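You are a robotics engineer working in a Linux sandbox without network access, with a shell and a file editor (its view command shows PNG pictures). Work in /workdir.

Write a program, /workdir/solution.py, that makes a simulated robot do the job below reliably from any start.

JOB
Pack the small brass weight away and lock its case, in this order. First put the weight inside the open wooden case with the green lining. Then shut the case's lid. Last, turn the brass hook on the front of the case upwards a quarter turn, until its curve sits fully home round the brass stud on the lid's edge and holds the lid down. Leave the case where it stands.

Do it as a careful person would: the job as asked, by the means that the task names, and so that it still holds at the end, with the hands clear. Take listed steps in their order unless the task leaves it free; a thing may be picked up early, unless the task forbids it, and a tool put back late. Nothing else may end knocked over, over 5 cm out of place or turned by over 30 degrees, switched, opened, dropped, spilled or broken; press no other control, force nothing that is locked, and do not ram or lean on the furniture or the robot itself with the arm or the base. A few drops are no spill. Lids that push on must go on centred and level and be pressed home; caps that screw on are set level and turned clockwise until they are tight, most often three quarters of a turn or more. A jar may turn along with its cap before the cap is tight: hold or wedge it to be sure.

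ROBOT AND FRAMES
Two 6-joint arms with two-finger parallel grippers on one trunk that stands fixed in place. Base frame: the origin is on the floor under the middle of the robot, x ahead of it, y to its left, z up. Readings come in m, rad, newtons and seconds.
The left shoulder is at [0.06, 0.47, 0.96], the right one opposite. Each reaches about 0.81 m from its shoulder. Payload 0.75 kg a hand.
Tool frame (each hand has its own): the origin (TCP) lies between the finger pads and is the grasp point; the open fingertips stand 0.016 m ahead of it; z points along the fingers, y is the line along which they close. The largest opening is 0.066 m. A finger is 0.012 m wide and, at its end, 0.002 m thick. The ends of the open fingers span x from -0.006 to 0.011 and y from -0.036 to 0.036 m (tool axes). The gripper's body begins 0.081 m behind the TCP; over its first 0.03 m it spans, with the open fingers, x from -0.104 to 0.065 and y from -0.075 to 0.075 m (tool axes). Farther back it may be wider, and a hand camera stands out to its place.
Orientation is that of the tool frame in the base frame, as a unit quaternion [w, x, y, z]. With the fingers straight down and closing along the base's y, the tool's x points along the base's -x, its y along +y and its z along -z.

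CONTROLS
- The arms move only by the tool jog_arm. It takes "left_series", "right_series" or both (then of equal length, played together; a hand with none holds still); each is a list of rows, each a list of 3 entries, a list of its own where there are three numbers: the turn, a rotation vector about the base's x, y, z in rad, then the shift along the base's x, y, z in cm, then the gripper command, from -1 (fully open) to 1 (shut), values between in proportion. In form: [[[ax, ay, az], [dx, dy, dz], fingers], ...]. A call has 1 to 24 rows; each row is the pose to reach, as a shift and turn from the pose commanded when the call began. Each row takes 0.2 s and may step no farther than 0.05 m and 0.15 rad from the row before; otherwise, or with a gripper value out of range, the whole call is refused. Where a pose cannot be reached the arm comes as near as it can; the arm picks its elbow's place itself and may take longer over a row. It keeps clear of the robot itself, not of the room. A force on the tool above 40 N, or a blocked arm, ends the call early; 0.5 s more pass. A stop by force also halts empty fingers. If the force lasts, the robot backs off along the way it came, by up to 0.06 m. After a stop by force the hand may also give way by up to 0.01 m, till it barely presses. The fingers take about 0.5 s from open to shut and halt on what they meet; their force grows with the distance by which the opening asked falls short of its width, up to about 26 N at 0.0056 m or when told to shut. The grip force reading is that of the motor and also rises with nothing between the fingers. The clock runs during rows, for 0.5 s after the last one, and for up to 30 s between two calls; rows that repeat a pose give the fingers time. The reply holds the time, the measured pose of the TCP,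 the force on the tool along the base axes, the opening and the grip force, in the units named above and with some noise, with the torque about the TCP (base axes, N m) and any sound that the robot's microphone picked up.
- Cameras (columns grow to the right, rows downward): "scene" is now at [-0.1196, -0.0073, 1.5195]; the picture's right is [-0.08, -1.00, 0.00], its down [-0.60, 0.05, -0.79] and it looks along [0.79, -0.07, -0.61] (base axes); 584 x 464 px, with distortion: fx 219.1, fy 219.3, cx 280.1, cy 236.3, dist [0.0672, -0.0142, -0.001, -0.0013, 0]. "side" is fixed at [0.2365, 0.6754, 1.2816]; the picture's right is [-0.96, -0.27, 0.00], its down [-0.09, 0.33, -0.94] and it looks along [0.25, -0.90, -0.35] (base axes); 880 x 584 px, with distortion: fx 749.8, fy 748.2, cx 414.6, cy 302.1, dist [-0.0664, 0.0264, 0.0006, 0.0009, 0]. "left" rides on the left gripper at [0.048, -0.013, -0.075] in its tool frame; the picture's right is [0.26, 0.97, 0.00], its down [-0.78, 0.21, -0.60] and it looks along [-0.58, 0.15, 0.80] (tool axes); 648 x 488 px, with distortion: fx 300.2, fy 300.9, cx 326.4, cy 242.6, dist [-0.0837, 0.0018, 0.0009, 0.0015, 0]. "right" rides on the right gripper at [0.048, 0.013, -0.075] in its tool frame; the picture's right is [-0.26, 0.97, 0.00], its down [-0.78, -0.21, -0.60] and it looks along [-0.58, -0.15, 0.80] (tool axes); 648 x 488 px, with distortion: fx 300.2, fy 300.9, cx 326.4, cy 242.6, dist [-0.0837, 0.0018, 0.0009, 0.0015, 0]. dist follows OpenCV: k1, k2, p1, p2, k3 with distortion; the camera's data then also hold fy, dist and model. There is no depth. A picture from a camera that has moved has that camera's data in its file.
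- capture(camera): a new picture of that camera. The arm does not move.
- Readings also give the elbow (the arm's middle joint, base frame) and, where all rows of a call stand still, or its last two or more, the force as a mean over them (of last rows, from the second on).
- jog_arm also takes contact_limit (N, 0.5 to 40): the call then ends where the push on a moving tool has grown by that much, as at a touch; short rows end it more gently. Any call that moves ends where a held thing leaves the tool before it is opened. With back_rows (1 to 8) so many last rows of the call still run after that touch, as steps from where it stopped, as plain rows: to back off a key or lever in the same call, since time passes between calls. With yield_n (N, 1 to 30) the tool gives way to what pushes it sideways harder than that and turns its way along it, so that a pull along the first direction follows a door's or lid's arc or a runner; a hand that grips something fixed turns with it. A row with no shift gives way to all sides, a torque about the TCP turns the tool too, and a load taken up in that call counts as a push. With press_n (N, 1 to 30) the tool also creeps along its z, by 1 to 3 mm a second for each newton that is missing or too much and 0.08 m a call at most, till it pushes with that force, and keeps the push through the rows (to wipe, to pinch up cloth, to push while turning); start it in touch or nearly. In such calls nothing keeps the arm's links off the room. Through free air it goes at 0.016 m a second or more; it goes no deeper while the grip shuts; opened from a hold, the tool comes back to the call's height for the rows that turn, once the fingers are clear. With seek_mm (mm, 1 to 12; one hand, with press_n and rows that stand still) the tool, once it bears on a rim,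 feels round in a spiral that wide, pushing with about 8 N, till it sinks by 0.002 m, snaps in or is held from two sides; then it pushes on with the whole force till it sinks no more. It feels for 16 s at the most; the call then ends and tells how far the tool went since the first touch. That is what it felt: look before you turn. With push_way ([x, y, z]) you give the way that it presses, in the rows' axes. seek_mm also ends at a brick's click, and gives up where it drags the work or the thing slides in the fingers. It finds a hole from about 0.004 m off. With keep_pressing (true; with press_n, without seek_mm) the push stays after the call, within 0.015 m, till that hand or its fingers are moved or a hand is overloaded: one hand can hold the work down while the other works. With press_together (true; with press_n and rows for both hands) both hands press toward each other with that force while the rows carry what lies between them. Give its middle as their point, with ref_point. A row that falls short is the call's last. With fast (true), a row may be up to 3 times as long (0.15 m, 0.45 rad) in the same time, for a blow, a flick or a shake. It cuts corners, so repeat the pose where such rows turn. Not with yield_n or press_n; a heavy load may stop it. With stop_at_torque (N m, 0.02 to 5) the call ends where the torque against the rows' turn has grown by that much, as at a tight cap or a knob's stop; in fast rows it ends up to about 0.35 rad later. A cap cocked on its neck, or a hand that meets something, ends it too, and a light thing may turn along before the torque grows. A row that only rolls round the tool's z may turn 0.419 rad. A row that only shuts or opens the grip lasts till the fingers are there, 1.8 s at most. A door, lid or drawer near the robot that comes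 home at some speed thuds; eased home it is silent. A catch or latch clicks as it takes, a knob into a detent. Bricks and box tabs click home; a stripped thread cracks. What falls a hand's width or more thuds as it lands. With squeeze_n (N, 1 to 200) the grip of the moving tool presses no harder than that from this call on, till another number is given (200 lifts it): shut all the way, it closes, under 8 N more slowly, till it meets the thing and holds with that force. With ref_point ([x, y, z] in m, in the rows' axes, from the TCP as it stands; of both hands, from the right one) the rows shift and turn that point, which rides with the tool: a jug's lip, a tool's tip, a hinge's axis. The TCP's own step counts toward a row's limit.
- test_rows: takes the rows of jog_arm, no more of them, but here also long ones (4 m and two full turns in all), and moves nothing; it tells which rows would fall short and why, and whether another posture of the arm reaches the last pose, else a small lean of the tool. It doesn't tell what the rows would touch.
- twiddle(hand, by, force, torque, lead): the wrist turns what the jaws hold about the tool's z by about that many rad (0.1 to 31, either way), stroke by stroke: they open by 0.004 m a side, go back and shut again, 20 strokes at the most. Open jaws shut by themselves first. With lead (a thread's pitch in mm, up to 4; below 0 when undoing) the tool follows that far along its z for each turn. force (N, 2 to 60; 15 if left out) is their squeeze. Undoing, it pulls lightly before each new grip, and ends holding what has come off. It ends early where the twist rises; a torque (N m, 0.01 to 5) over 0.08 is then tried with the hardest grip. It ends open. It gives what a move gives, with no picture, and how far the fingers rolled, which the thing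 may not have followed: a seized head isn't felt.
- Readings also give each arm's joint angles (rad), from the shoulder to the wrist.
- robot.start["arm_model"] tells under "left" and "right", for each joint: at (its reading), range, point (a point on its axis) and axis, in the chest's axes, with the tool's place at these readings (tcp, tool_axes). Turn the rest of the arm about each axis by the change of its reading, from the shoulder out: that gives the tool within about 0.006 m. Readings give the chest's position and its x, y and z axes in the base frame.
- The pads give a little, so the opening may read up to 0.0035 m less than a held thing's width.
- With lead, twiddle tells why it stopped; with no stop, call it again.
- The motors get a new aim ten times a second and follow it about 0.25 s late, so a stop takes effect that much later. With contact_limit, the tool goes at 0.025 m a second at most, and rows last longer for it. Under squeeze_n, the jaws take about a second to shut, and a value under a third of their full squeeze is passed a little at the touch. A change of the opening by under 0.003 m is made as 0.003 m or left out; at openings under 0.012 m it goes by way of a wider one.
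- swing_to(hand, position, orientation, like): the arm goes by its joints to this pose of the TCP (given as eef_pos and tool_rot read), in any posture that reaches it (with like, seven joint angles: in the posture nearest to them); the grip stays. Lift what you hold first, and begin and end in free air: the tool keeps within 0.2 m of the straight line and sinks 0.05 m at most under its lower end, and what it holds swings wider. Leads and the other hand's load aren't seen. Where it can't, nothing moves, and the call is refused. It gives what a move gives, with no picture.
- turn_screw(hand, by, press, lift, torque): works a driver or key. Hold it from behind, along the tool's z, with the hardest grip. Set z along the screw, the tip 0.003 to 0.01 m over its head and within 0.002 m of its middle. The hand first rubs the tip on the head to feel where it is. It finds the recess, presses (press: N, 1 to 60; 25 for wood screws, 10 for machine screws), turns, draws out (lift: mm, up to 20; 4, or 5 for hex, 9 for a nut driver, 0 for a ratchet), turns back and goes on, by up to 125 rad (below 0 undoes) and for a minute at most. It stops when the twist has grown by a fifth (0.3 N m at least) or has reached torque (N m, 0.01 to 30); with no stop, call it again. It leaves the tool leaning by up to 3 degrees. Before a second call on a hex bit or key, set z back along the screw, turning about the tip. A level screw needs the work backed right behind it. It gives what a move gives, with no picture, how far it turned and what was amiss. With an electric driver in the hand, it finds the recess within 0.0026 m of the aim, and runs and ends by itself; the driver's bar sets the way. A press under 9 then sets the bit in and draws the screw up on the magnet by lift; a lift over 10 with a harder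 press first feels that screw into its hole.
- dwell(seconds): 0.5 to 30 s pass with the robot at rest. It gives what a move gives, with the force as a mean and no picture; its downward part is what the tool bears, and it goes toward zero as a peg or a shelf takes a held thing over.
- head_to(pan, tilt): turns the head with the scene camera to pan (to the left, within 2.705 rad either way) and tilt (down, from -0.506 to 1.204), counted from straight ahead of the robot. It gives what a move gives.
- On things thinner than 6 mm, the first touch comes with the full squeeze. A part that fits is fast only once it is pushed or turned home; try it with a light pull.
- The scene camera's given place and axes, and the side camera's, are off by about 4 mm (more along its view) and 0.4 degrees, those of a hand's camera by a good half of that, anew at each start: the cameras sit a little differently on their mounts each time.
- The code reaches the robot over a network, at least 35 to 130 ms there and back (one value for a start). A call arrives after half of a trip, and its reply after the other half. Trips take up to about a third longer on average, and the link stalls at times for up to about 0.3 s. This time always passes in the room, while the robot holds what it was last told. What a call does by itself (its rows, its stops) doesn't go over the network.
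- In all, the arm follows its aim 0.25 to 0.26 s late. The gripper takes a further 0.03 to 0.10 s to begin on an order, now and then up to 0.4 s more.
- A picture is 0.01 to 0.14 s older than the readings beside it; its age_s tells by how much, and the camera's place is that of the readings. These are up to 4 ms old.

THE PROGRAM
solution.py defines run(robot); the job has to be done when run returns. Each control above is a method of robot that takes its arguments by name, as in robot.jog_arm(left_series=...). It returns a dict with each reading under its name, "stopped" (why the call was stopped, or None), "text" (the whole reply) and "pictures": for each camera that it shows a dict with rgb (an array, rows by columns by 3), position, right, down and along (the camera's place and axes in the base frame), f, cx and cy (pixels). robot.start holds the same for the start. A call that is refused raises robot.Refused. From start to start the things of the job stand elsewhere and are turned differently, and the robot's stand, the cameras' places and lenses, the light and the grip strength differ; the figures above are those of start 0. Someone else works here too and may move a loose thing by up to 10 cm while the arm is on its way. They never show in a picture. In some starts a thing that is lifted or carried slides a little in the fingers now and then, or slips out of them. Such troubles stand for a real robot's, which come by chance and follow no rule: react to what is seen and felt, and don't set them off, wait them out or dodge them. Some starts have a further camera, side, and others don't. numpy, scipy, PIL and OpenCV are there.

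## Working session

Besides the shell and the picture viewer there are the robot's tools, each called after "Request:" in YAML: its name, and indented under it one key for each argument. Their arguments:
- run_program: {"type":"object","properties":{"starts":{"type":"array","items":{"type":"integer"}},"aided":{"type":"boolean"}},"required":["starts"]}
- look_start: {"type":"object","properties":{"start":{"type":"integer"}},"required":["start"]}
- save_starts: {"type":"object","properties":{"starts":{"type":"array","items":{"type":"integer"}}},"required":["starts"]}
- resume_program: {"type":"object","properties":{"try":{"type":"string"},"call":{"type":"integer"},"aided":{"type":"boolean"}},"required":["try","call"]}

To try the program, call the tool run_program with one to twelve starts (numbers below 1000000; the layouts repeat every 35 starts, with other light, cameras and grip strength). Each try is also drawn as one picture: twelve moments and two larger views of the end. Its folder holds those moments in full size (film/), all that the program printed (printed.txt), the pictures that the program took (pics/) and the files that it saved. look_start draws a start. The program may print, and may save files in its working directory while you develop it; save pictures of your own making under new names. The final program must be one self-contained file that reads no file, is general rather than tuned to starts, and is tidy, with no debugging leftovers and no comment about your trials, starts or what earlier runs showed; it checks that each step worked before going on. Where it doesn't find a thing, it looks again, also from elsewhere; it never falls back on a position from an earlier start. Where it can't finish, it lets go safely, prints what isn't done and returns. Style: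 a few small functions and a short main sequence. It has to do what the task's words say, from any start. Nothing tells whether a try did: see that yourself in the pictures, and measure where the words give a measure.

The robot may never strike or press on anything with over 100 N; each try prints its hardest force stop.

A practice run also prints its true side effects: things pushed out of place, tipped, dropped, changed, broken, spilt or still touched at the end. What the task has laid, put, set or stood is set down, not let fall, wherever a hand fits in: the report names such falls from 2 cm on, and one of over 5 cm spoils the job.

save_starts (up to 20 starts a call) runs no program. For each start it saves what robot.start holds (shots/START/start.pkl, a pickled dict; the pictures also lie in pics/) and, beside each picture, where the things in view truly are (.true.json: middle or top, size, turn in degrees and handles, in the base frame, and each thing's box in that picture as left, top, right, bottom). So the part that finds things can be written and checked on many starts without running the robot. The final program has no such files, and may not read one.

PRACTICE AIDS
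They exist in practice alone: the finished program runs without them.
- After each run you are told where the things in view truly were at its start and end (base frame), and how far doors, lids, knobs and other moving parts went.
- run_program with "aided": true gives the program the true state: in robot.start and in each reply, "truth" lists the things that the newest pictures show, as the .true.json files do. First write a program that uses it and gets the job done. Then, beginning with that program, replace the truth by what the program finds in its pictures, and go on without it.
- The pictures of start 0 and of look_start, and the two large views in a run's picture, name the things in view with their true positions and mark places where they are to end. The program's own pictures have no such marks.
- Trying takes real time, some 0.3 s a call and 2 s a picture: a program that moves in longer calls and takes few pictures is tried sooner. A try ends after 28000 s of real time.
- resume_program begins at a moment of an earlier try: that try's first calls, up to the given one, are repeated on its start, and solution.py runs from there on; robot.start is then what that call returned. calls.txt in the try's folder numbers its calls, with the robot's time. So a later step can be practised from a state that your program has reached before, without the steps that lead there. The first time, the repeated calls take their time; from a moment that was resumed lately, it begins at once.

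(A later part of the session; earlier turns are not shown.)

```bash
cd /workdir && cat core.py
```

```text
"""Pack the brass weight into its case, shut the lid and turn the hook home."""
import itertools

import cv2
import numpy as np
from scipy.ndimage import gaussian_filter1d, map_coordinates
from scipy.optimize import differential_evolution
from scipy.spatial.transform import Rotation

MM = 0.001
inv, norm = np.linalg.inv, np.linalg.norm


class Trouble(Exception):
    """A step cannot be finished."""


# ---------------------------------------------------------------- geometry

def turn(axis, degrees):
    return Rotation.from_rotvec(np.radians(degrees) * np.eye(3)["xyz".index(axis)]).as_matrix()


def frame(position=(0, 0, 0), rotation=np.eye(3)):
    pose = np.eye(4)
    pose[:3, :3], pose[:3, 3] = rotation, position
    return pose


def nudge(step):
    """The pose made of a shift and a rotation vector."""
    return frame(step[:3], Rotation.from_rotvec(step[3:]).as_matrix())


def carry(pose, points):
    return np.asarray(points, float) @ pose[:3, :3].T + pose[:3, 3]


def unit(vectors):
    return vectors / norm(vectors, axis=-1, keepdims=True)


def way(start, end):
    """Shift and rotation vector that lead from one pose to another."""
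    return np.r_[end[:3, 3] - start[:3, 3], Rotation.from_matrix(end[:3, :3] @ start[:3, :3].T).as_rotvec()]


def between(start, end, stride=0.018):
    """Poses along the straight line, without the first."""
    step = way(start, end)
    count = int(max(norm(step[:3]) / stride, norm(step[3:]) / (4 * stride))) + 1
    return [frame(start[:3, 3] + step[:3] * s, nudge(step * s)[:3, :3] @ start[:3, :3])
            for s in np.arange(1, count + 1) / count]


def pointing(heading, tilt, roll=0):
    """Tool axes with the fingers swung from straight down by `tilt` towards `heading`."""
    return turn("z", heading) @ turn("y", -tilt) @ np.diag([-1.0, 1, -1]) @ turn("z", roll)


def holding(point, at, rotation):
    """The tool pose that brings a point of the tool to a place."""
    return frame(at - rotation @ point, rotation)


def drawn_back(pose, amount):
    """The pose moved up and back along the fingers."""
    return frame((0, 0, 0.5 * amount)) @ pose @ frame((0, 0, -0.6 * amount))


def corners(low, high):
    return np.array(list(itertools.product(*zip(low, high))))


def drum(radius, low, high):
    """The rims of an upright cylinder given in millimetres."""
    return np.array([turn("z", a) @ (radius, 0, z) for a in range(0, 360, 20) for z in (low, high)]) * MM


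def spread(vertices, spacing):
    """Points all over the convex body with these vertices."""
    points = np.vstack([np.linspace(a, b, int(norm(a - b) / spacing) + 2)
                        for a, b in itertools.combinations(vertices, 2)])
    keep = np.unique(np.round(points / spacing), axis=0, return_index=True)[1]
    return np.vstack([vertices, points[keep]])


# ---------------------------------------------------------------- shapes
# Case axes: origin under its middle, x towards the hinge, y to the left, z up.

HINGE = np.array([55, 0, 44]) * MM
LINING = 7.5 * MM
HOOK_PIVOT = np.array([-55, -45, 26]) * MM
WEIGHT_RADIUS = 7 * MM

# The boxes as they look (rounded edges make them a little small): low, high, wooden, on the lid.
LOOKS = [(np.array(low) * MM, np.array(high) * MM, wooden, on_lid) for low, high, wooden, on_lid in [
    ((-54.8, -100, 0), (-46.9, 100, 42.2), True, False),
    ((46.9, -100, 0), (54.8, 100, 42.2), True, False),
    ((-54.8, -100, 0), (54.8, -92.1, 42.2), True, False),
    ((-54.8, 92.1, 0), (54.8, 100, 42.2), True, False),
    ((-109.7, -100, 1.8), (0, 100, 13), True, True),
    ((-46.9, -92.1, 7.5), (46.9, 92.1, 7.501), False, False),
    ((-54.9, 19.8, 11.8), (-54.8, 90.7, 30.5), False, False)]]
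SEAM = (np.array([-54.7, -99.9, 40]) * MM, np.array([54.7, 99.9, 48]) * MM, True, False)  # under the shut lid

# Brass fittings on the case (hook, hinges) and on the lid (tab and stud), generously.
FITTINGS = np.array([[(-64, -81, 14), (-55, -37, 62)], [(49, -100, 40), (61, 100, 50)]]) * MM
LID_FITTINGS = np.array([(-120, -50, 0), (-108, 14, 14)]) * MM

# The weight about the middle of its body, and the faces of the open hook and of the stud about the pivot.
WEIGHT = [drum(7, -7, 6), drum(2, 6, 10), drum(4, 10, 13.5)]
HOOK = [drum(6, 6.5, 7.5) @ turn("y", 90), corners((-6, -33.5, -10), (-5, 4, -4)) * MM,
        corners((-6, -33.5, -4), (-5, -25.5, 6)) * MM]
STUD = corners((-8, -2.5, 20), (-7, 2.5, 25)) * MM

# One finger in the tool's axes, y counted from its pad, and the rest of the hand.
FINGER = np.array([(0, 0, 16), (10, 0, 16), (0, 2, 16), (10, 2, 16), (-26, 7, -55), (-26, 27, -55),
                   (-19, 27, -37), (28, 6, -37), (28, 27, -37), (30, 7, -47), (30, 27, -47),
                   (-20, 7, -70), (-20, 27, -70), (20, 7, -70), (20, 27, -70)]) * MM
FINGER_POINTS = spread(FINGER, 6 * MM)
FINGER_OUTLINE = np.array([[(-15, 4, -25), (0, 0, 16)], [(0, 0, 16), (9.7, 0, 16)],
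                           [(9.7, 2, 16), (17, 17.4, -20)]]) * MM
FINGER_BOXES = np.array([[(-11, 0, -15), (16, 15, 16)], [(-26, 3, -70), (30, 27, -15)]]) * MM
HAND_BOXES = np.array([[(-21, -75, -97), (21, 75, -69)], [(20, -25, -92), (62, 25, -68)],
                       [(-104, -22, -132), (-55, 22, -87)], [(-55, -25, -200), (30, 25, -97)]]) * MM
HAND_POINTS = np.vstack([spread(corners(*box), 12 * MM) for box in HAND_BOXES])


def fingers_at(points, width):
    """Both fingers' points for a given opening."""
    one = points + (0, width / 2, 0)
    return one, one * (1, -1, 1)


def hand_boxes(pose, width):
    """A hand as obstacles."""
    fingers = [np.sort(box, axis=0) for part in FINGER_BOXES for box in fingers_at(part, width)]
    return [(pose, *box) for box in [*fingers, *HAND_BOXES]]


def lid_pose(degrees):
    return frame(HINGE, turn("y", degrees))


def gap(points, low, high):
    """How far the nearest of the points is from a box; below 0 if it is inside."""
    beyond = np.maximum(low - points, points - high)
    return (norm(np.maximum(beyond, 0), axis=1) + np.minimum(beyond.max(1), 0)).min()


def box_edges():
    """Points along the edges of the case's boxes, their directions, and whether they are on the lid."""
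    rows = []
    for low, high, _, on_lid in LOOKS:
        ends = corners(low, np.where(high - low < MM, low, high))
        for a, b in itertools.combinations(np.unique(ends, axis=0), 2):
            if np.count_nonzero(a - b) == 1:
                rows += [(*p, *unit(b - a), on_lid) for p in np.linspace(a, b, int(norm(b - a) / 0.003) + 1)[1:-1]]
    rows = np.array(rows)
    return rows[:, :3], rows[:, 3:6], rows[:, 6:] > 0


EDGE_POINTS, EDGE_WAYS, EDGE_ON_LID = box_edges()


def edge_points(lid):
    return np.where(EDGE_ON_LID, carry(lid_pose(lid), EDGE_POINTS), EDGE_POINTS)


def cast(lid, eye, rays):
    """How far each ray goes before it meets the case, and whether it meets wood."""
    depth, wood = np.full(len(rays), np.inf), np.zeros(len(rays))
    for low, high, wooden, on_lid in LOOKS + [SEAM] * int(lid < 10):
        pose = lid_pose(lid) if on_lid else np.eye(4)
        origin, slopes = carry(inv(pose), eye), rays @ pose[:3, :3] + 1e-12
        a, b = (low - origin) / slopes, (high - origin) / slopes
        near, far = np.minimum(a, b).max(1), np.maximum(a, b).min(1)
        hit = (near <= far) & (near > 0) & (near < depth)
        depth[hit], wood[hit] = near[hit], wooden
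    return depth, wood


def outline(lid, eye, focal):
    """The edge points seen with wood on one side only, and a pixel's step towards the wood."""
    rays = edge_points(lid) - eye
    along = np.where(EDGE_ON_LID, EDGE_WAYS @ turn("y", lid).T, EDGE_WAYS)
    aside = unit(np.cross(along, rays)) * norm(rays, axis=1, keepdims=True) / focal
    sides = [cast(lid, eye, rays + s * aside)[1] - cast(lid, eye, rays - s * aside)[1] for s in (0.1, 1, 3)]
    side = np.trunc(np.mean(sides, axis=0))
    chosen = np.flatnonzero((side != 0) & (cast(lid, eye, rays)[0] > 0.997))
    return chosen, (aside * side[:, None])[chosen]


# ---------------------------------------------------------------- pictures

class Picture:
    """A colour-balanced picture with its lens; `hidden` marks what the fingers cover."""

    def __init__(self, data):
        self.pose = frame(data["position"], np.column_stack([data["right"], data["down"], data["along"]]))
        self.focal = np.array([data["f"], data.get("fy", data["f"])])
        self.centre = np.array([data["cx"], data["cy"]])
        self.dist = np.array(data.get("dist", np.zeros(5)), float)
        rgb = cv2.GaussianBlur(data["rgb"].astype(np.float32), (0, 0), 0.7)
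        samples = rgb[::4, ::4].reshape(-1, 3)
        samples = samples[(samples.max(1) < 240) & (samples.min(1) > 25)]
        tints = samples / samples.mean(1, keepdims=True)
        self.rgb = rgb / np.median(tints[np.ptp(tints, axis=1) < 0.35], axis=0)
        self.hidden = np.zeros(rgb.shape[:2], np.uint8)

    def pixels(self, points):
        """Where points given in the camera's axes appear."""
        x, y = np.moveaxis(points[..., :2] / np.maximum(points[..., 2:], 0.002), -1, 0)
        k1, k2, p1, p2, k3 = self.dist
        r = np.minimum(x * x + y * y, 3.5)
        gain = 1 + k1 * r + k2 * r ** 2 + k3 * r ** 3
        bent = [x * gain + 2 * p1 * x * y + p2 * (r + 2 * x * x), y * gain + 2 * p2 * x * y + p1 * (r + 2 * y * y)]
        return np.stack(bent, -1) * self.focal + self.centre

    def ray(self, pixel):
        flat = (np.array([[pixel]], float) - self.centre) / self.focal
        return np.append(cv2.undistortPoints(flat, np.eye(3), self.dist)[0, 0], 1)

    def silhouette(self, bodies):
        """A mask of convex bodies given by points in the camera's axes."""
        mask = np.zeros_like(self.hidden)
        for points in bodies:
            spots = self.pixels(points[points[:, 2] > 0.005])
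            if len(spots):
                cv2.fillConvexPoly(mask, cv2.convexHull(np.round(spots).astype(np.int32)), 1)
        return mask

    def warmth(self):
        return self.rgb @ (0.7, 0.3, -1.0)

    def woodiness(self):
        """1 on light brown wood, -1 on grey and on red, 0 where hidden."""
        r, g, b = np.moveaxis(self.rgb, -1, 0)
        wood = (r - b > 0.25 * r + 5) & (g - b > 0.35 * (r - b)) & (r > 1.1 * g)
        return np.where(self.hidden, 0, 2.0 * wood - 1).astype(np.float32)

    def brassiness(self, least_yellow=0.6):
        """1 on brass, -1 on wood and on grey, 0 where hidden."""
        r, g, b = np.moveaxis(self.rgb, -1, 0)
        warm, yellow = (r - b) / (r + g + b + 20) - 0.1, (g - b) / np.maximum(r - b, 1) - least_yellow
        return np.where(self.hidden, 0, np.clip(np.minimum(warm, yellow) / 0.04, -1, 1)).astype(np.float32)

    def edges(self, image, spots, normals, reach):
        """Along each normal, the offset of the steepest rise of `image`, and its weight (nan: not in view)."""
        steps = np.arange(-reach - 3, reach + 3.1, 0.5)
        where = np.moveaxis(spots[:, None] + steps[:, None] * normals[:, None], -1, 0)[::-1]
        covered = map_coordinates(self.hidden, where, order=0, cval=1) > 0
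        profile = np.where(covered, np.nan, map_coordinates(image, where, order=1))
        blur = 2 + reach / 8
        rise = np.nan_to_num(2.5 * blur * gaussian_filter1d(profile, blur, order=1, truncate=3), nan=-1)
        best = np.clip(np.argmax(rise * (1 - 0.5 * (steps / steps[-1]) ** 2), axis=1), 1, len(steps) - 2)
        before, peak, after = (rise[np.arange(len(spots)), best + i] for i in (-1, 0, 1))
        offsets = steps[best] + np.clip((before - after) / np.minimum(before - 2 * peak + after, -1e-6), -2, 2) / 4
        clear = (peak > 6) & (before > 0) & (after > 0) & (np.abs(offsets) <= reach)
        return offsets, np.where(covered[:, len(steps) // 2], np.nan, clear * np.minimum(peak / 30, 1))


def adjust(project, goals, normals, weights, scale, state, prior, information):
    """Robust Gauss-Newton steps that draw projected points onto their goals, along the normals."""
    def misses(values):
        return ((project(values) - goals) * normals).sum(1)

    for _ in range(3):
        miss = misses(state)
        slopes = np.column_stack([(misses(state + 1e-5 * e) - miss) / 1e-5 for e in np.eye(len(state))])
        weighted = slopes.T * np.nan_to_num(weights) / (scale ** 2 + miss ** 2) / 8
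        total = weighted @ slopes + information
        state = state - np.linalg.solve(total, weighted @ miss + information @ (state - prior))
    return state, total, np.where(weights > 0, np.abs(misses(state)), np.inf)


def best_shift(evidence, mask, reach):
    """The shift in pixels that lays the mask over the most evidence, and the mean evidence there."""
    x, y, width, height = cv2.boundingRect(mask)
    if not width:
        return np.zeros(2), -1
    window = np.pad(evidence, reach)[y:y + height + 2 * reach, x:x + width + 2 * reach]
    scores = cv2.matchTemplate(window, np.float32(mask[y:y + height, x:x + width]), cv2.TM_CCORR)
    _, score, _, place = cv2.minMaxLoc(scores)
    return np.array(place) - reach, score / mask.sum()


# ---------------------------------------------------------------- belief

class Belief:
    """A Kalman filter over the case (x, y, z, yaw, lid), the head camera's error and the joints' errors."""

    PARTS = {"scene": slice(5, 11), "left": slice(11, 17), "right": slice(17, 23)}

    def __init__(self, rough_place):
        joints = [0.025, 0.015, 0.015, 0.07, 0.035, 0.04]
        self.state = np.r_[rough_place, 0, np.radians(100), np.zeros(18)]
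        self.spread = np.diag(np.r_[0.3, 0.3, 0.01, 0.3, 0.02, 0.004, 0.004, 0.006, [0.007] * 3, joints, joints] ** 2)
        self.leftmost = -1

    @property
    def case(self):
        return frame(self.state[:3], turn("z", np.degrees(self.state[3])))

    @property
    def lid(self):
        return np.degrees(self.state[4])

    def obstacles(self, lid=None):
        """Boxes to keep off: the counter and the case. The raised lid gets more room, as it would tip the case."""
        lid = self.lid if lid is None else lid
        case, on_top, room = self.case, self.case @ lid_pose(lid), (8 if lid > 30 else 1) * MM
        boxes = [(on_top, low - room, high + room) if on_lid else (case, low - MM, high + MM)
                 for low, high, _, on_lid in LOOKS[:6]]
        return boxes + [(on_top, *LID_FITTINGS), (case, (-2, -2, -1), (2, 2, 0)),
                        (case, HOOK_PIVOT - (0.007, 0.034, 0.01), HOOK_PIVOT + 0.006)]

    def neighbourhood(self):
        """Boxes best avoided: where an instrument and its loose cover may stand, back and to the left of the work."""
        left, height = max(carry(self.case, (0.055, 0.1, 0))[1], self.leftmost), self.state[2]
        return [((0.49, left + 0.06, 0), (2, 2, height + 0.15)), ((0.52, left + 0.12, 0), (2, 2, height + 0.4))]

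    def expect_lid(self, degrees):
        self.state[4], self.spread[4], self.spread[:, 4] = np.radians(degrees), 0, 0
        self.loosen([4], 0.05)

    def loosen(self, part, amounts):
< truncated lines 329-356 >
...   goals = spots + best_shift(picture.woodiness(), mask, search)[0]
                weights = np.all(np.abs(spots - picture.centre) < picture.centre, axis=1) * 1.0
            state, total, misses = adjust(project, goals, normals, weights, max((reach or 60) / 5, 0.5),
                                          state, prior, information)
        matched = misses < np.maximum(1.5, 0.6 * MM / norm(inwards, axis=1))
        share = matched.sum() / max(np.isfinite(weights).sum(), 40)
        self.debug = dict(px=project(state), w=np.nan_to_num(weights), r=np.where(matched, 0, 9), seen=np.isfinite(weights), share=share)
        self.debug['jump'] = (state - prior) @ information @ (state - prior)
        if share < (0.7 if search else 0.6) or (state - prior) @ information @ (state - prior) > 60:
            return False
        gain = self.spread[:, used] @ information
        self.state = self.state + gain @ (state - prior)
        self.spread = self.spread + gain @ (inv(total) - self.spread[np.ix_(used, used)]) @ gain.T
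        return True


# ---------------------------------------------------------------- arms

JOINTS = [0, 1, 3, 4, 5, 6]
STICTION = np.array([0.003, 0.018, 0.006, 0.003, 0.004, 0.001])  # rad by which a joint trails its aim
READY = np.array([0.7, 0.3, 1.4, 0, 1, 0])
OPEN = 0.066
FINGERTIPS = np.array([7.5, 0, 16]) * MM
WEIGHT_IN_HAND = corners((-4, -7, 0), (14, 7, 22)) * MM


class Arm:
    """One arm. Poses are true ones: the joints' errors and their friction are allowed for."""

    def __init__(self, robot, side, belief):
        self.robot, self.side, self.belief = robot, side, belief
        self.other, self.way_back = None, []
        self.sign = 1 if side == "left" else -1
        model = robot.start["arm_model"][side]
        chest = frame(robot.start["chest position"], np.transpose(robot.start["chest axes"]))
        self.rest, self.limits = np.array(model["at"])[JOINTS], np.array(model["range"])[JOINTS]
        self.points = carry(chest, np.array(model["point"])[JOINTS])
        self.axes = unit(np.array(model["axis"])[JOINTS] @ chest[:3, :3].T)
        self.tool = chest @ frame(model["tcp"], Rotation.from_matrix(np.transpose(model["tool_axes"])).as_matrix())
        self.slack, self.opening, self.joints = np.zeros(6), OPEN, self.rest
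        self.read(robot.start)
        self.given_mount, self.mount_error, self.gauged = None, np.zeros(6), False
        self.mount_information = np.diag(np.array([0.0025] * 3 + [0.004] * 3) ** -2)

    @property
    def errors(self):
        return self.belief.state[Belief.PARTS[self.side]]

    @property
    def pose(self):
        return self.chain(self.joints + self.errors)[0]

    @property
    def mount(self):
        return self.given_mount @ nudge(self.mount_error)

    @property
    def holds_weight(self):
        return bool(self.opening == 0 and 0.007 < self.width < 0.023)

    def bearing(self, point):
        """The heading from the shoulder to a point."""
        return np.degrees(np.arctan2(*(point - self.points[1])[1::-1]))

    def chain(self, joints):
        """The tool's pose, and each joint's point and axis, at these angles."""
        pose, points, axes = np.eye(4), [], []
        turns = Rotation.from_rotvec(self.axes * (joints - self.rest)[:, None]).as_matrix()
        for point, axis, rotation in zip(self.points, self.axes, turns):
            points.append(carry(pose, point))
            axes.append(pose[:3, :3] @ axis)
            pose = pose @ frame(point - rotation @ point, rotation)
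        return pose @ self.tool, np.array(points), np.array(axes)

    def solve(self, pose, joints):
        """The angles near `joints` that give the pose, or None."""
        for _ in range(30):
            now, points, axes = self.chain(joints)
            error = way(now, pose)
            if norm(error) < 5e-5:
                return joints
            slopes = np.hstack([np.cross(axes, now[:3, 3] - points), axes]).T
            step = np.linalg.solve(slopes.T @ slopes + 1e-6 * np.eye(6), slopes.T @ error)
            joints = joints + step / max(1, np.abs(step).max() / 0.5)
        return None

    def trim(self, pose, joints, tip):
        """Angles that bring the tip to its place without the shoulder, which is too sticky for small moves."""
        weights = np.repeat([1, 0.02], 3)
        for _ in range(4):
            now, points, axes = self.chain(joints)
            slopes = (np.hstack([np.cross(axes, carry(now, tip) - points), axes]) * weights).T * (1, 0, 1, 1, 1, 1)
            joints = joints + np.linalg.lstsq(slopes, way(now @ frame(tip), pose @ frame(tip)) * weights, rcond=None)[0]
        return joints

    def stretch(self, pose):
        """The share of its reach that the arm needs for a pose."""
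        shoulder, elbow, wrist = self.points[[1, 2, 4]]
        return norm(carry(pose @ inv(self.tool), wrist) - shoulder) / (norm(elbow - shoulder) + norm(wrist - elbow))

    def posture(self, pose):
        """The angles that give the pose with the wrist bent its usual way, or None."""
        joints = self.solve(pose, READY) if self.stretch(pose) < 0.995 else None
        if joints is None:
            return None
        if np.sin(joints[4]) < 0:
            joints = joints * (1, 1, 1, 1, -1, 1) + np.pi * np.array([0, 0, 0, 1, 0, 1])
        return (joints + np.pi) % (2 * np.pi) - np.pi

    def risk(self, joints, width, obstacles):
        """About 1 at a touch, a stretched arm, a straight wrist or a joint's stop, and far less well away."""
        pose, points, _ = self.chain(joints)
        parts = [(carry(pose, np.vstack(fingers_at(FINGER_POINTS, width))), 0, 0.003),
                 (carry(pose, HAND_POINTS), 0, 0.006), (np.linspace(points[2], points[4], 12), 0.035, 0.008)]
        gaps = [(gap((part - place[:3, 3]) @ place[:3, :3], low, high) - girth) / scale
                for place, low, high in obstacles for part, girth, scale in parts]
        gaps += [1.5 + (min(gap(part, low, high) - girth for part, girth, _ in parts)) / scale
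                 for (low, high), scale in zip(self.belief.neighbourhood(), (0.025, 0.012))]
        margins = np.r_[joints - self.limits[:, 0], self.limits[:, 1] - joints, joints[4] - 0.15, joints[2] - 0.7]
        return np.exp(-np.clip(np.r_[gaps, margins / 0.1], -5, 20)).sum()

    def risks(self, poses, width, lids=None, extra=()):
        """The risks along a path of poses, with the lid at the given angles; huge if the path is out of reach."""
        stretch, joints, found = max(map(self.stretch, poses)), None, []
        for pose, lid in zip(poses, lids or [None] * len(poses)):
            joints = None if stretch > 0.995 else self.solve(pose, joints) if found else self.posture(pose)
            if joints is None:
                return [1e4 * stretch]
            found.append(self.risk(joints, width, [*self.belief.obstacles(lid), *extra]))
        return found

    def hazard(self, poses, width, extra=()):
        return max(self.risks(poses, width, extra=extra))

    def detours(self, pose):
        """The pose, and the same raised and drawn in towards the shoulder by various amounts."""
        inwards = unit((self.points[1] - pose[:3, 3]) * (1, 1, 0))
        return [frame(inwards * back + (0, 0, up)) @ pose
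                for back, up in ((0, 0), (0.02, 0.05), (0.05, 0.13), (0.15, 0.04), (0.15, 0.14))]

    def route(self, pose):
        """The safest of several ways to a pose, as joint angles."""
        leave, arrive = ([self.posture(stop) for stop in self.detours(end)] for end in (self.pose, pose))
        routes = []
        for stops in itertools.product([self.joints + self.errors], leave, arrive, arrive[:1]):
            if all(stop is not None for stop in stops):
                routes.append(np.vstack([np.linspace(a, b, int(np.abs((b - a) * (2, 2, 2, 1, 1, 1)).max() / 0.09 + 1.99))
                                         for a, b in zip(stops, stops[1:])]))
        if not routes:
            raise Trouble("a pose is out of reach")
        obstacles = [(place, np.subtract(low, 0.008), np.add(high, 0.008))
                     for place, low, high in self.belief.obstacles() + hand_boxes(self.other.pose, self.other.width)]
        return min(routes, key=lambda route: sum(self.risk(joints, self.width, obstacles) + 0.003
                                                 for joints in np.unique(route.round(3), axis=0)))

    def read(self, reply):
        joints = np.array(reply[self.side + "_joint angles"])[JOINTS]
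        pose = frame(reply[self.side + "_eef_pos"], self.chain(joints)[0][:3, :3])
        finer = self.solve(pose, joints)
        joints = joints if finer is None else finer
        moved = np.abs(joints - self.joints)
        self.belief.loosen(Belief.PARTS[self.side], np.minimum(0.2 * moved, 0.0015) + 0.003 * moved)
        self.joints, self.width = joints, reply[self.side + "_grip_width"]
        self.force = np.array(reply[self.side + "_wrist_force"])

    def send(self, aims, most_slack=STICTION):
        """Play joint aims as rows, and keep track of how far the aim leads the joints."""
        commanded = self.chain(self.joints + self.slack)[0]
        steps = [way(commanded, self.chain(aim)[0]) for aim in aims]
        rows = [[s[3:].tolist(), (100 * s[:3]).tolist(), 1 - 2 * self.opening / OPEN] for s in steps]
        reply = self.robot.jog_arm(**{self.side + "_series": rows})
        self.read(reply)
        stopped = reply["stopped"] or ("out of reach" in reply["text"] and "out of reach")
        self.slack = np.clip(aims[-1] - self.joints, -most_slack, most_slack) * (not stopped)
        if stopped:
            raise Trouble(f"the {self.side} arm stopped short: {stopped}")

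    def play(self, postures):
        """Pass through the postures, with each joint's aim leading it by its friction."""
        before, aims = self.joints + self.errors, []
        lead = np.clip(self.slack, -STICTION, STICTION) * (1, 0, 1, 1, 1, 1)
        for joints in postures:
            lead = np.where(np.abs(joints - before) > 4e-4, STICTION * np.sign(joints - before), lead)
            start, aim = aims[-1] if aims else self.joints + self.slack, joints - self.errors + lead
            step = way(self.chain(start)[0], self.chain(aim)[0])
            aims += list(np.linspace(start, aim, int(max(norm(step[:3]) / 0.04, norm(step[3:]) / 0.12)) + 2)[1:])
            before = joints
        while aims:
            self.send(aims[:22] + aims[:22][-1:])
            aims = aims[22:]

    def follow(self, poses, tip=FINGERTIPS, shoulder_play=0.025):
        """Pass through the poses; the shoulder rests if they need less of it than `shoulder_play`."""
        postures = [self.joints + self.errors]
        for pose in poses:
            postures.append(self.solve(pose, postures[-1]))
            if postures[-1] is None:
                raise Trouble("a pose is out of reach")
        if max(abs(joints[1] - postures[0][1]) for joints in postures) < shoulder_play:
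            postures[1:] = [self.trim(pose, postures[0], tip) for pose in poses]
        self.play(postures[1:])

    def move(self, pose, within=0.002, tip=FINGERTIPS, stride=0.015):
        """Go straight to a pose and correct until the tip is that near."""
        for _ in range(5):
            if norm(carry(pose, tip) - carry(self.pose, tip)) < within:
                break
            self.follow(between(self.pose, pose, stride), tip)

    def travel(self, pose, within=0.01):
        self.play(self.route(pose))
        self.move(pose, within)

    def shove(self, shift):
        """Shift the aim, wherever the hand is held up: the soft joints turn that into a push."""
        aim = self.solve(frame(shift) @ self.chain(self.joints + self.slack)[0], self.joints)
        if aim is None:
            raise Trouble("a pose is out of reach")
        self.send(np.linspace(self.joints + self.slack, aim, 4)[1:], most_slack=np.inf)

    def grip(self, opening):
        self.opening = opening
        self.send([self.joints + self.slack] * 3, most_slack=np.inf)

    def capture(self):
        picture = Picture(self.robot.capture(camera=self.side)["pictures"][self.side])
        if self.given_mount is None:
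            self.given_mount = inv(self.chain(self.joints)[0]) @ picture.pose
        joints = self.solve(picture.pose @ inv(self.given_mount), self.joints)
        picture.joints = self.joints if joints is None else joints
        return picture

    def gauge_mount(self, picture):
        """Find where the camera truly sits on the hand, from the fingertips' outline."""
        shares = [np.linspace(0, 1, n)[1:-1, None] for n in (26, 8, 26)]
        points = np.vstack([a + (b - a) * s for (a, b), s in zip(FINGER_OUTLINE, shares)])
        along = np.vstack([unit(b - a) + 0 * s for (a, b), s in zip(FINGER_OUTLINE, shares)])
        points, ahead, inside = (np.vstack(fingers_at(p, self.width))
                                 for p in (points, points + 1e-4 * along, 0 * points + (0.003, 0.004, 0)))

        def project(error, which=points):
            return picture.pixels(carry(inv(self.given_mount @ nudge(error)), which))

        brightness = 90 * np.log(picture.rgb.mean(2) + 30)
        error = self.mount_error
        for reach in (20, 12, 8, 5, 3, 3):
            spots = project(error)
            normals = unit(project(error, ahead) - spots)[:, ::-1] * (1, -1)
            normals *= np.sign(((spots - project(error, inside)) * normals).sum(1, keepdims=True))
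            offsets, weights = picture.edges(brightness, spots, normals, reach)
            error, total, misses = adjust(project, spots + offsets[:, None] * normals, normals, weights,
                                          max(reach / 5, 0.5), error, self.mount_error, self.mount_information)
        if np.mean(misses < 1.5) > 0.7:
            self.mount_error, self.mount_information, self.gauged = error, total, True
            self.belief.loosen(Belief.PARTS[self.side], 0.004)

    def look(self, search=0, gauge=False):
        """Take a picture and match the case in it. `camera` is where it was truly taken from."""
        picture = self.capture()
        if gauge:
            self.gauge_mount(picture)

        def camera_for(errors):
            return self.chain(picture.joints + errors)[0] @ self.mount

        across = inv(camera_for(self.errors)) @ self.other.pose
        hands = [carry(inv(self.mount), finger) for finger in fingers_at(FINGER_POINTS, self.width)]
        hands += [carry(inv(self.mount), WEIGHT_IN_HAND)] * self.holds_weight
        hands += [carry(across, part) for part in [*fingers_at(FINGER, self.other.width),
                                                   *(corners(*box) for box in HAND_BOXES)]]
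        picture.hidden = cv2.dilate(picture.silhouette(hands), np.ones((13, 13), np.uint8))
        picture.matched = self.belief.fit(picture, self.side, camera_for, search)
        picture.camera = camera_for(self.errors)
        return picture
```

```bash
cd /workdir && cat job.py; cat build.py; cat devsol.py
```

```text
from core import *
TRUE = lambda arm: ''


# ---------------------------------------------------------------- looking

# Poses in front of the case for the left hand (the right one mirrors them): place in mm, heading, tilt.
VIEWS = [((-240, 110, 240), -10, 0), ((-160, 60, 130), -15, 25), ((-100, 50, 90), -15, 40)]
SPARE_VIEWS = [((-120, 90, 90), -35, 35), ((-80, 30, 95), -10, 45)]
WIDER_VIEWS = [((-240, 230, 240), 0, 0), ((-300, 0, 240), -20, -10), ((-110, 20, 200), -10, 5)]


def rest_pose(arm):
    return frame((0.25, 0.3 * arm.sign, 1.1), pointing(-20 * arm.sign, 0))


def find_case(robot, belief, lids):
    """Match the case in the head camera's picture, turning the head until it is seen."""
    belief.loosen([0, 1, 3], 0.3)
    for head in (None, (0, 0.8), (0.35, 0.7), (-0.35, 0.7)):
        if head:
            robot.head_to(pan=head[0], tilt=head[1])
        picture = Picture(robot.capture(camera="scene")["pictures"]["scene"])
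        for lid in lids:
            belief.expect_lid(lid)
            if belief.fit(picture, "scene", lambda error: picture.pose @ nudge(error), search=200):
                return
    raise Trouble("the case is not to be seen")


def view(arm, place, heading, tilt, **options):
    """Look from a pose in front of the case, or from as near to it as is safe."""
    pose = arm.belief.case @ frame(np.multiply(place, (MM, arm.sign * MM, MM)), pointing(arm.sign * heading, tilt))
    inwards = unit((rest_pose(arm) - pose)[:3, 3] * (1, 1, 0))
    shift = min(np.arange(0, 0.16, 0.03), key=lambda s: arm.hazard([frame(s * inwards) @ pose], OPEN) + s)
    arm.travel(frame(shift * inwards) @ pose, 0.02)
    return arm.look(**options)


def study_case(arm):
    """Look at the case from far to near, which also shows the errors of the arm and of its camera."""
    withdraw(arm.other)
    pictures = []
    for place in VIEWS + SPARE_VIEWS:
        if place in VIEWS or not (arm.gauged and pictures[-1].matched):
            found = any(picture.matched for picture in pictures)
            pictures.append(view(arm, *place, search=0 if found else 80, gauge=place not in VIEWS[:2]))
    if sum(picture.matched for picture in pictures) < 2:
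        raise Trouble(f"the {arm.side} hand does not see the case where it should be")
    return pictures


def in_case(belief, point):
    return np.all(np.abs(carry(inv(belief.case), point)[:2]) < (0.047, 0.092))


def weight_place(picture, belief, pixel):
    """Where the weight's middle is if it shows at this pixel: on the lining, on the counter, or nowhere."""
    to_case = inv(belief.case) @ picture.camera
    eye, ray = to_case[:3, 3], to_case[:3, :3] @ picture.ray(pixel)
    for floor in (LINING, 0):
        point = eye + ray * (floor + WEIGHT_RADIUS - eye[2]) / min(ray[2], -1e-3)
        centre = carry(belief.case, point)
        free = cast(belief.lid, eye, [point - eye])[0] > 0.97
        if free and in_case(belief, centre) == (floor > 0) and norm(point) < 0.45 and point[0] < 0.3:
            return centre
    return None


def spot_weight(picture, belief):
    """The pose of the brass blob most like the weight, upright or lying, or None."""
    to_camera = inv(picture.camera)
    case, lid = to_camera @ belief.case, to_camera @ belief.case @ lid_pose(belief.lid)
    fittings = [carry(case, corners(*box)) for box in FITTINGS] + [carry(lid, corners(*LID_FITTINGS))]
    floor, mouth = (picture.silhouette([carry(case, corners((-0.045, -0.09, z), (0.045, 0.09, z)))])
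                    for z in (LINING, HINGE[2]))
    evidence = picture.brassiness(0.6 - 0.2 * floor * mouth) * (1 - picture.silhouette(fittings))
    blobs = cv2.morphologyEx(np.uint8(evidence > 0), cv2.MORPH_OPEN, np.ones((2, 2)))
    _, _, sizes, pixels = cv2.connectedComponentsWithStats(cv2.morphologyEx(blobs, cv2.MORPH_CLOSE, np.ones((5, 5))))
    found = []
    for area, pixel in zip(sizes[1:, cv2.CC_STAT_AREA], pixels[1:]):
        centre = weight_place(picture, belief, pixel) if area > 25 else None
        if centre is None:
            continue
        radius = picture.focal[0] * WEIGHT_RADIUS / carry(to_camera, centre)[2]
        if not 1.2 < area / radius ** 2 < 9:
            continue
        for bonus, rotation in [(0.1, np.eye(3))] + [(0, turn("z", a) @ turn("y", 90)) for a in range(0, 360, 20)]:
            mask = picture.silhouette([carry(to_camera @ frame(centre, rotation), part) for part in WEIGHT])
            shift, score = best_shift(evidence, mask, int(radius) + 2)
            place = weight_place(picture, belief, pixel + shift)
            if place is not None and score > 0.3:
                found.append((score * mask.sum() / max(mask.sum(), area) + bonus, frame(place, rotation)))
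    belief.scores = sorted(float(round(f[0], 2)) for f in found)[-2:]
    return max(found, key=lambda item: item[0])[1] if found else None


def find_weight(arms, pictures):
    """The weight's pose from the pictures at hand, or else from further ones."""
    belief = arms[0].belief
    for arm, place in [(None, None)] * len(pictures) + list(itertools.product(arms, WIDER_VIEWS)):
        if arm:
            withdraw(arm.other)
        weight = spot_weight(view(arm, *place) if arm else pictures.pop(0), belief)
        if weight is not None:
            belief.leftmost = max(belief.leftmost, weight[1, 3])
            return weight
    raise Trouble("the weight is not to be seen")


def hook_angle(picture, belief):
    """How far the hook is turned up, in degrees."""
    pivot = inv(picture.camera) @ belief.case @ frame(HOOK_PIVOT)
    evidence, angles = picture.brassiness(), np.arange(-4, 96)
    masks = (picture.silhouette([carry(pivot, STUD)] + [carry(pivot, part @ turn("x", a)) for part in HOOK])
             for a in angles)
    scores = [best_shift(evidence, mask, 6)[1] for mask in masks]
    belief.scores = max(scores)
    if max(scores) < 0.2:
        raise Trouble("the hook is not to be seen")
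    return angles[np.argmax(scores)]


def confirm_case(arm):
    """A picture that shows the case where it is believed to be, give or take a nudge."""
    arm.belief.loosen([0, 1, 3], [0.001, 0.001, 0.01])
    picture = arm.look()
    if not picture.matched:
        raise Trouble("the case is not as expected")
    return picture


def face_case(arm):
    """Park the other hand, and get this one's bearings from in front of the case."""
    withdraw(arm.other)
    arm.grip(OPEN)
    if not view(arm, *VIEWS[1], search=40).matched:
        raise Trouble("the case is not as expected")


def withdraw(arm):
    if norm(way(arm.pose, rest_pose(arm))[:3]) > 0.04:
        arm.travel(rest_pose(arm), 0.03)


TOO_RISKY = 10


def cheapest(cost, *bounds):
    """The least cost within the bounds, and the values that give it."""
    found = differential_evolution(lambda values: cost(*values), bounds, seed=0, maxiter=14, popsize=7, polish=False)
    return found.fun, *found.x


def safest(plans):
    """The rest of the plan whose first entry, its cost, is least, provided that it is safe enough."""
    cost, *plan = min(plans, key=lambda plan: plan[0], default=[np.inf])
    if cost > TOO_RISKY:
        raise Trouble("there is no safe way")
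    print('cost', round(cost, 2))
    return plan


# ---------------------------------------------------------------- the weight

JAWS = 0.032
CARRY_HEIGHT = 0.062
RELAY = (-0.11, 0.04)  # where the weight is left for the other hand if no hand can take it all the way


def grasp_pose(centre, heading, tilt):
    return holding(FINGERTIPS, centre - (0, 0, 0.003), pointing(heading, tilt))


def carry_poses(belief, start, tilt, first, last, *spot):
    """Low poses that take the weight from `start` round the lid to above a spot, and down."""
    start = carry(inv(belief.case), start)
    floor = LINING * in_case(belief, carry(belief.case, (*spot, 0)))
    places = [(*start[:2], CARRY_HEIGHT), (min(start[0], spot[0]), start[1], CARRY_HEIGHT), (*spot, CARRY_HEIGHT),
              (*spot, floor + WEIGHT_RADIUS)]
    return [grasp_pose(carry(belief.case, place), heading, tilt)
            for place, heading in zip(places, (first, first, last, last))]


def plan_transfer(arms, weight):
    """The arm, its tilt, its headings at the weight and at the goal, and the spot to set the weight on."""
    belief, centre, axis = arms[0].belief, weight[:3, 3], weight[:3, 2]
    plans = []
    for arm, tilt in itertools.product(arms, (12, 22, 32, 42, 52)):
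        def pick_cost(heading):
            pose = grasp_pose(centre, heading, tilt)
            raised = frame((0, 0, CARRY_HEIGHT - WEIGHT_RADIUS)) @ pose
            poses = [drawn_back(pose, 0.07), drawn_back(pose, 0.03), pose, raised]
            if carry(inv(belief.case), centre)[0] > 0:
                poses += between(raised, frame(belief.case[:3, 0] * -0.15) @ raised, 0.04)
            return arm.hazard(poses, JAWS) + 3 * (axis @ pose[:3, 1]) ** 2 + abs(heading - arm.bearing(centre)) / 1000

        def place_cost(heading, *spot):
            poses = carry_poses(belief, centre, tilt, first, heading, *spot)
            return arm.hazard(between(*poses[1:3], 0.06) + poses[3:], JAWS) + 2 * norm(spot) + abs(heading - first) / 1000

        cost, first = cheapest(pick_cost, arm.bearing(centre) + np.array([-70, 70]))
        if cost < TOO_RISKY:
            cost += abs(tilt - 30) / 200
            bearing = arm.bearing(belief.case[:3, 3])
            more, *rest = cheapest(place_cost, (bearing - 45, bearing + 45), (-0.022, 0.02), (-0.06, 0.06))
            plans.append((cost + more, arm, tilt, first, *rest))
            if norm(carry(inv(belief.case), centre)[:2] - RELAY) > 0.04:
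                plans.append((cost + place_cost(bearing, *RELAY) + 2, arm, tilt, first, bearing, *RELAY))
    return safest(plans)


def pick_weight(arms, weight):
    """Close in on the weight, looking all the way, and grip it. Returns the arm, the weight's place and the plan."""
    for _ in range(4):
        arm, tilt, heading, *rest = plan_transfer(arms, weight)
        print('plan', arm.side, tilt, np.round([heading, rest[0]]), np.array(rest[1:]) * 1e3)
        withdraw(arm.other)
        arm.grip(JAWS)
        arm.travel(drawn_back(grasp_pose(weight[:3, 3], heading, tilt), 0.07))
        for distance in (0.03, 0):
            planned, weight = weight, spot_weight(arm.look(), arm.belief)
            if weight is None:
                raise Trouble("the weight is gone from its place")
            print('weight', weight[:3, 3] * 1e3, weight[:3, 2], arm.belief.scores)
            if norm(way(planned, weight)[:3]) > 0.02:
                break
            arm.move(drawn_back(grasp_pose(weight[:3, 3], heading, tilt), distance), 0.002, stride=0.008)
        else:
            arm.grip(0)
            if not arm.holds_weight:
                raise Trouble("the fingers missed the weight")
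            return arm, weight[:3, 3], tilt, heading, *rest
    raise Trouble("the weight does not stay in its place")


def set_down(arm, pose):
    """Lower the weight until it stands, let go and rise."""
    arm.move(frame((0, 0, 0.008)) @ pose, 0.003, stride=0.01)
    arm.move(pose, stride=0.004)
    arm.shove((0, 0, -0.004))
    arm.grip(JAWS)
    arm.move(frame((0, 0, 0.05)) @ pose, 0.008, stride=0.01)


def transfer_weight(arms, weight):
    """Take the weight to its next place, and return the pose in which it is seen there."""
    arm, *plan = pick_weight(arms, weight)
    poses = carry_poses(arm.belief, *plan)
    arm.way_back = [poses[1], poses[0], arm.pose]
    arm.move(poses[0], 0.004)
    arm.follow(between(*poses[:2]) + between(*poses[1:3]))
    confirm_case(arm)
    poses = carry_poses(arm.belief, *plan)
    arm.move(poses[2], 0.004)
    if not arm.holds_weight:
        raise Trouble("the weight slipped")
    set_down(arm, poses[3])
    weight = spot_weight(arm.look(), arm.belief)
    if weight is None:
        raise Trouble("the weight is not seen where it was put")
    print('placed', carry(inv(arm.belief.case), weight[:3, 3]) * 1e3, arm.belief.scores)
    return weight


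def pack_weight(arms):
    pictures = study_case(arms[1])
    weight = find_weight(arms, study_case(arms[0]) + pictures)
    for _ in range(3):
        if in_case(arms[0].belief, weight[:3, 3]):
            return
        weight = transfer_weight(arms, weight)
    raise Trouble("the weight does not get into the case")


# ---------------------------------------------------------------- the lid

def straddle(arm, start, end, lid, overlap=0.014):
    """The pose with the lid's side edge between the open fingers, the hand turning from `start` to `end`."""
    rotation = nudge(way(frame(rotation=start), frame(rotation=end)) * (100 - lid) / 89)[:3, :3] @ start
    under, over = np.array([(0.005, -arm.sign * OPEN / 2, 0.016), (0.005, arm.sign * OPEN / 2, 0.016)]) \
        @ rotation.T @ turn("y", lid)
    inner = max(arm.sign * under[1], arm.sign * over[1])
    place = (-0.087 - (under[0] + over[0]) / 2, arm.sign * (0.1 - overlap - inner), -0.011 - under[2])
    return arm.belief.case @ frame(carry(lid_pose(lid), place), rotation)


def plan_lid(arms):
    """The arm, and the hand's axes when the lid is open and when it is shut."""
    plans, lids = [], (100, 75, 50, 30, 11)
    for arm in arms:
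        def axes(heading, tilt, roll, last_heading, last_tilt):
            return (pointing(-arm.sign * heading, tilt, arm.sign * roll),
                    pointing(-arm.sign * last_heading, last_tilt, arm.sign * 85))

        def cost(*values):
            risks = arm.risks([straddle(arm, *axes(*values), lid) for lid in lids], OPEN, lids)
            return sum(risks) / 2 + norm(np.subtract(values, (60, 75, 0, 55, 45))) / 200

        least, *values = cheapest(cost, (35, 85), (45, 90), (-25, 15), (25, 75), (30, 58))
        plans.append((least + (arm.side == "left"), arm, *axes(*values)))
    return safest(plans)


def shut_lid(arms):
    belief = arms[0].belief
    if belief.lid < 30:
        return
    arm, start, end = plan_lid(arms)
    print('lid', arm.side, start[:, 2], end[:, 2])
    face_case(arm)
    lid = min(belief.lid, 100)
    arm.travel(frame(belief.case[:3, 0] * -0.01) @ straddle(arm, start, end, lid, -0.045), 0.005)
    arm.look()
    arm.move(straddle(arm, start, end, lid, -0.012), 0.003)
    arm.move(straddle(arm, start, end, lid), 0.003, stride=0.01)
    arm.follow([straddle(arm, start, end, angle) for angle in np.linspace(lid, 20, 20)[1:]])
    arm.move(straddle(arm, start, end, 11), stride=0.005)
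    arm.follow([straddle(arm, start, end, 11, overlap) for overlap in np.arange(0.012, -0.02, -0.002)])
    belief.expect_lid(0)
    arm.move(drawn_back(arm.pose, 0.04), 0.01)
    face_case(arm)
    if belief.lid > 30:
        raise Trouble("the lid is not down")


# ---------------------------------------------------------------- the hook

SHOVEL = np.array([0, OPEN / 2, 0.016])  # the corner of the lower finger's pad that lifts the hook
SWEEP = [(26, -16), (27, -6), (27, 4), (24, 12), (18, 17), (11, 18), (6, 18), (6, 18)]  # mm right of and above the pivot
HOLDING_JAWS = 0.05


def shovel_pose(belief, heading, out, right, up):
    """The hand on its side, with the lower fingertip that many millimetres from the hook's pivot."""
    out += 10 * np.sin(np.radians(max(heading, 0)))
    return belief.case @ holding(SHOVEL, HOOK_PIVOT + np.array([-out, -right, up]) * MM, pointing(heading, 62, -90))


def press_pose(belief, x, y, heading, tilt, above):
    return belief.case @ holding(FINGERTIPS, np.array([x, y, 0.059 + above]), pointing(heading, tilt))


def plan_hook(arms):
    """The arm that turns the hook and its heading, and where and how the other one bears on the lid."""
    belief = arms[0].belief
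    plans = []
    for arm in arms:
        def sweep(heading):
            return [shovel_pose(belief, heading, 4, *place) for place in SWEEP[::3]]

        def press_cost(x, y, turned, tilt):
            leverage = max(0.17 / (0.1 - y), 0.11 / (0.065 - x))
            poses = [press_pose(belief, x, y, turned, tilt, above) for above in (0.008, 0.05)]
            return arm.other.hazard(poses, 0, boxes) + 0.2 * leverage + tilt / 1000

        cost, heading = cheapest(lambda heading: arm.hazard(sweep(heading), OPEN) + (heading / 12) ** 2, (-20, 18))
        if cost < TOO_RISKY:
            boxes = [box for pose in sweep(heading)[::2] for box in hand_boxes(pose, OPEN)]
            more, *press = cheapest(press_cost, (-0.04, 0.03), (-0.083, 0.07), sorted((0, 95 * arm.sign)), (25, 70))
            plans.append((cost + more, arm, heading, press))
    return safest(plans)


def bear_down(arm, press):
    """Press the lid home and keep the case from tipping or sliding."""
    arm.grip(0)
    arm.travel(press_pose(arm.belief, *press, 0.05))
    arm.move(press_pose(arm.belief, *press, 0.004), 0.003, stride=0.008)
    for _ in range(9):
        if arm.force[2] > 24 or norm(arm.force) > 32:
            break
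        arm.shove((0, 0, -0.008))
    arm.belief.expect_lid(0)
    print('press', arm.force, carry(inv(arm.belief.case) @ arm.pose, FINGERTIPS) * 1e3)


def sweep_hook(arm, heading):
    """Slide the fingertip under the hook's bar and take it round until it is home."""
    belief = arm.belief
    arm.move(shovel_pose(belief, heading, 14, *SWEEP[0]), tip=SHOVEL)
    confirm_case(arm)
    arm.move(shovel_pose(belief, heading, 9, *SWEEP[0]), 0.0015, SHOVEL)
    arm.move(shovel_pose(belief, heading, -0.5, *SWEEP[0]), 0.0015, SHOVEL, 0.004)
    for place in SWEEP[1:]:
        pose = shovel_pose(belief, heading, -0.5, *place)
        arm.follow(between(arm.pose, pose, 0.004), SHOVEL, shoulder_play=0.1)
        print('sweep', place, TRUE(arm), (carry(inv(belief.case) @ arm.pose, SHOVEL) - HOOK_PIVOT) * 1e3 * (-1, -1, 1), arm.force)
    arm.move(shovel_pose(belief, heading, 15, 16, 18), 0.005, SHOVEL, 0.008)


def is_locked(arm):
    angle = hook_angle(confirm_case(arm), arm.belief)
    print('angle', angle, round(arm.belief.scores, 2), round(arm.belief.lid, 1))
    if arm.belief.lid > 3.5:
        raise Trouble("the lid is not shut")
    return angle >= 88


def turn_hook(arms):
    belief = arms[0].belief
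    arm, heading, press = plan_hook(arms)
    print('hook', arm.side, round(heading), np.array(press) * (1e3, 1e3, 1, 1))
    face_case(arm)
    arm.travel(shovel_pose(belief, heading, 45, 20, 5))
    confirm_case(arm)
    bear_down(arm.other, press)
    for _ in range(3):
        if is_locked(arm):
            break
        sweep_hook(arm, heading)
        arm.move(shovel_pose(belief, heading, 35, 15, 5), 0.005)
    arm.other.move(press_pose(belief, *press, 0.05), 0.01)
    withdraw(arm.other)
    if not is_locked(arm):
        raise Trouble("the hook is not home")


# ---------------------------------------------------------------- the job

def stand_clear(arms):
    """Put back the weight if it is held, and park both hands."""
    for arm in arms:
        if arm.holds_weight:
            for pose in [arm.pose] + arm.way_back[:2]:
                arm.move(frame((*pose[:2, 3], arm.way_back[0][2, 3]), pose[:3, :3]), 0.005)
            set_down(arm, arm.way_back[2])
        if arm.pose[2, 3] < arm.belief.state[2] + 0.17:
            arm.move(drawn_back(arm.pose, 0.05), 0.015)
    for arm in arms:
        withdraw(arm)
        arm.grip(OPEN)


def persist(robot, arms, step, lids):
    """Try a step until it works, standing clear and looking afresh after each trouble."""
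    for attempt in range(5):
        try:
            if lids and (attempt or step is pack_weight):
                stand_clear(arms)
                find_case(robot, arms[0].belief, lids)
            step(arms)
            return True
        except (Trouble, robot.Refused) as trouble:
            print(f"{step.__name__}: {trouble}")
    return False


def run(robot):
    belief = Belief((0.5, 0, 0.85))
    arms = [Arm(robot, side, belief) for side in ("left", "right")]
    arms[0].other, arms[1].other = arms[::-1]
    steps = [("put the weight in the case", pack_weight, (100, 85)),
             ("shut the lid", shut_lid, (100, 0, 85, 70, 15)),
             ("turn the hook home", turn_hook, (0, 15))]
    while steps and persist(robot, arms, *steps[0][1:]):
        steps.pop(0)
    persist(robot, arms, stand_clear, None)
    print("Not done: " + ", ".join(name for name, *_ in steps) if steps else "Done.")
"core.py + job.py -> one file, without the development lines"
import re,sys
text=open('core.py').read().rstrip()+'\n'+open('job.py').read().replace('from core import *\n','',1)
lines=[l for l in text.split('\n') if not re.search(r"^\s*print\('|\.debug\b|\.scores\b|^TRUE =",l)]
open(sys.argv[1] if len(sys.argv)>1 else 'solution.py','w').write(re.sub(r'\n{4,}','\n\n\n','\n'.join(lines)))
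import sys; sys.path.insert(0,'/workdir')
from exp import *
import job
def TRUE(arm):
    T=truth(arm.robot,'scene',False); g=lambda n,k:T.get(n,{}).get(k)
    return f"hook {g('weight case hook','now')} tilt {g('weight case','tilt')}"
job.TRUE=TRUE
run=logged(job.run)
```

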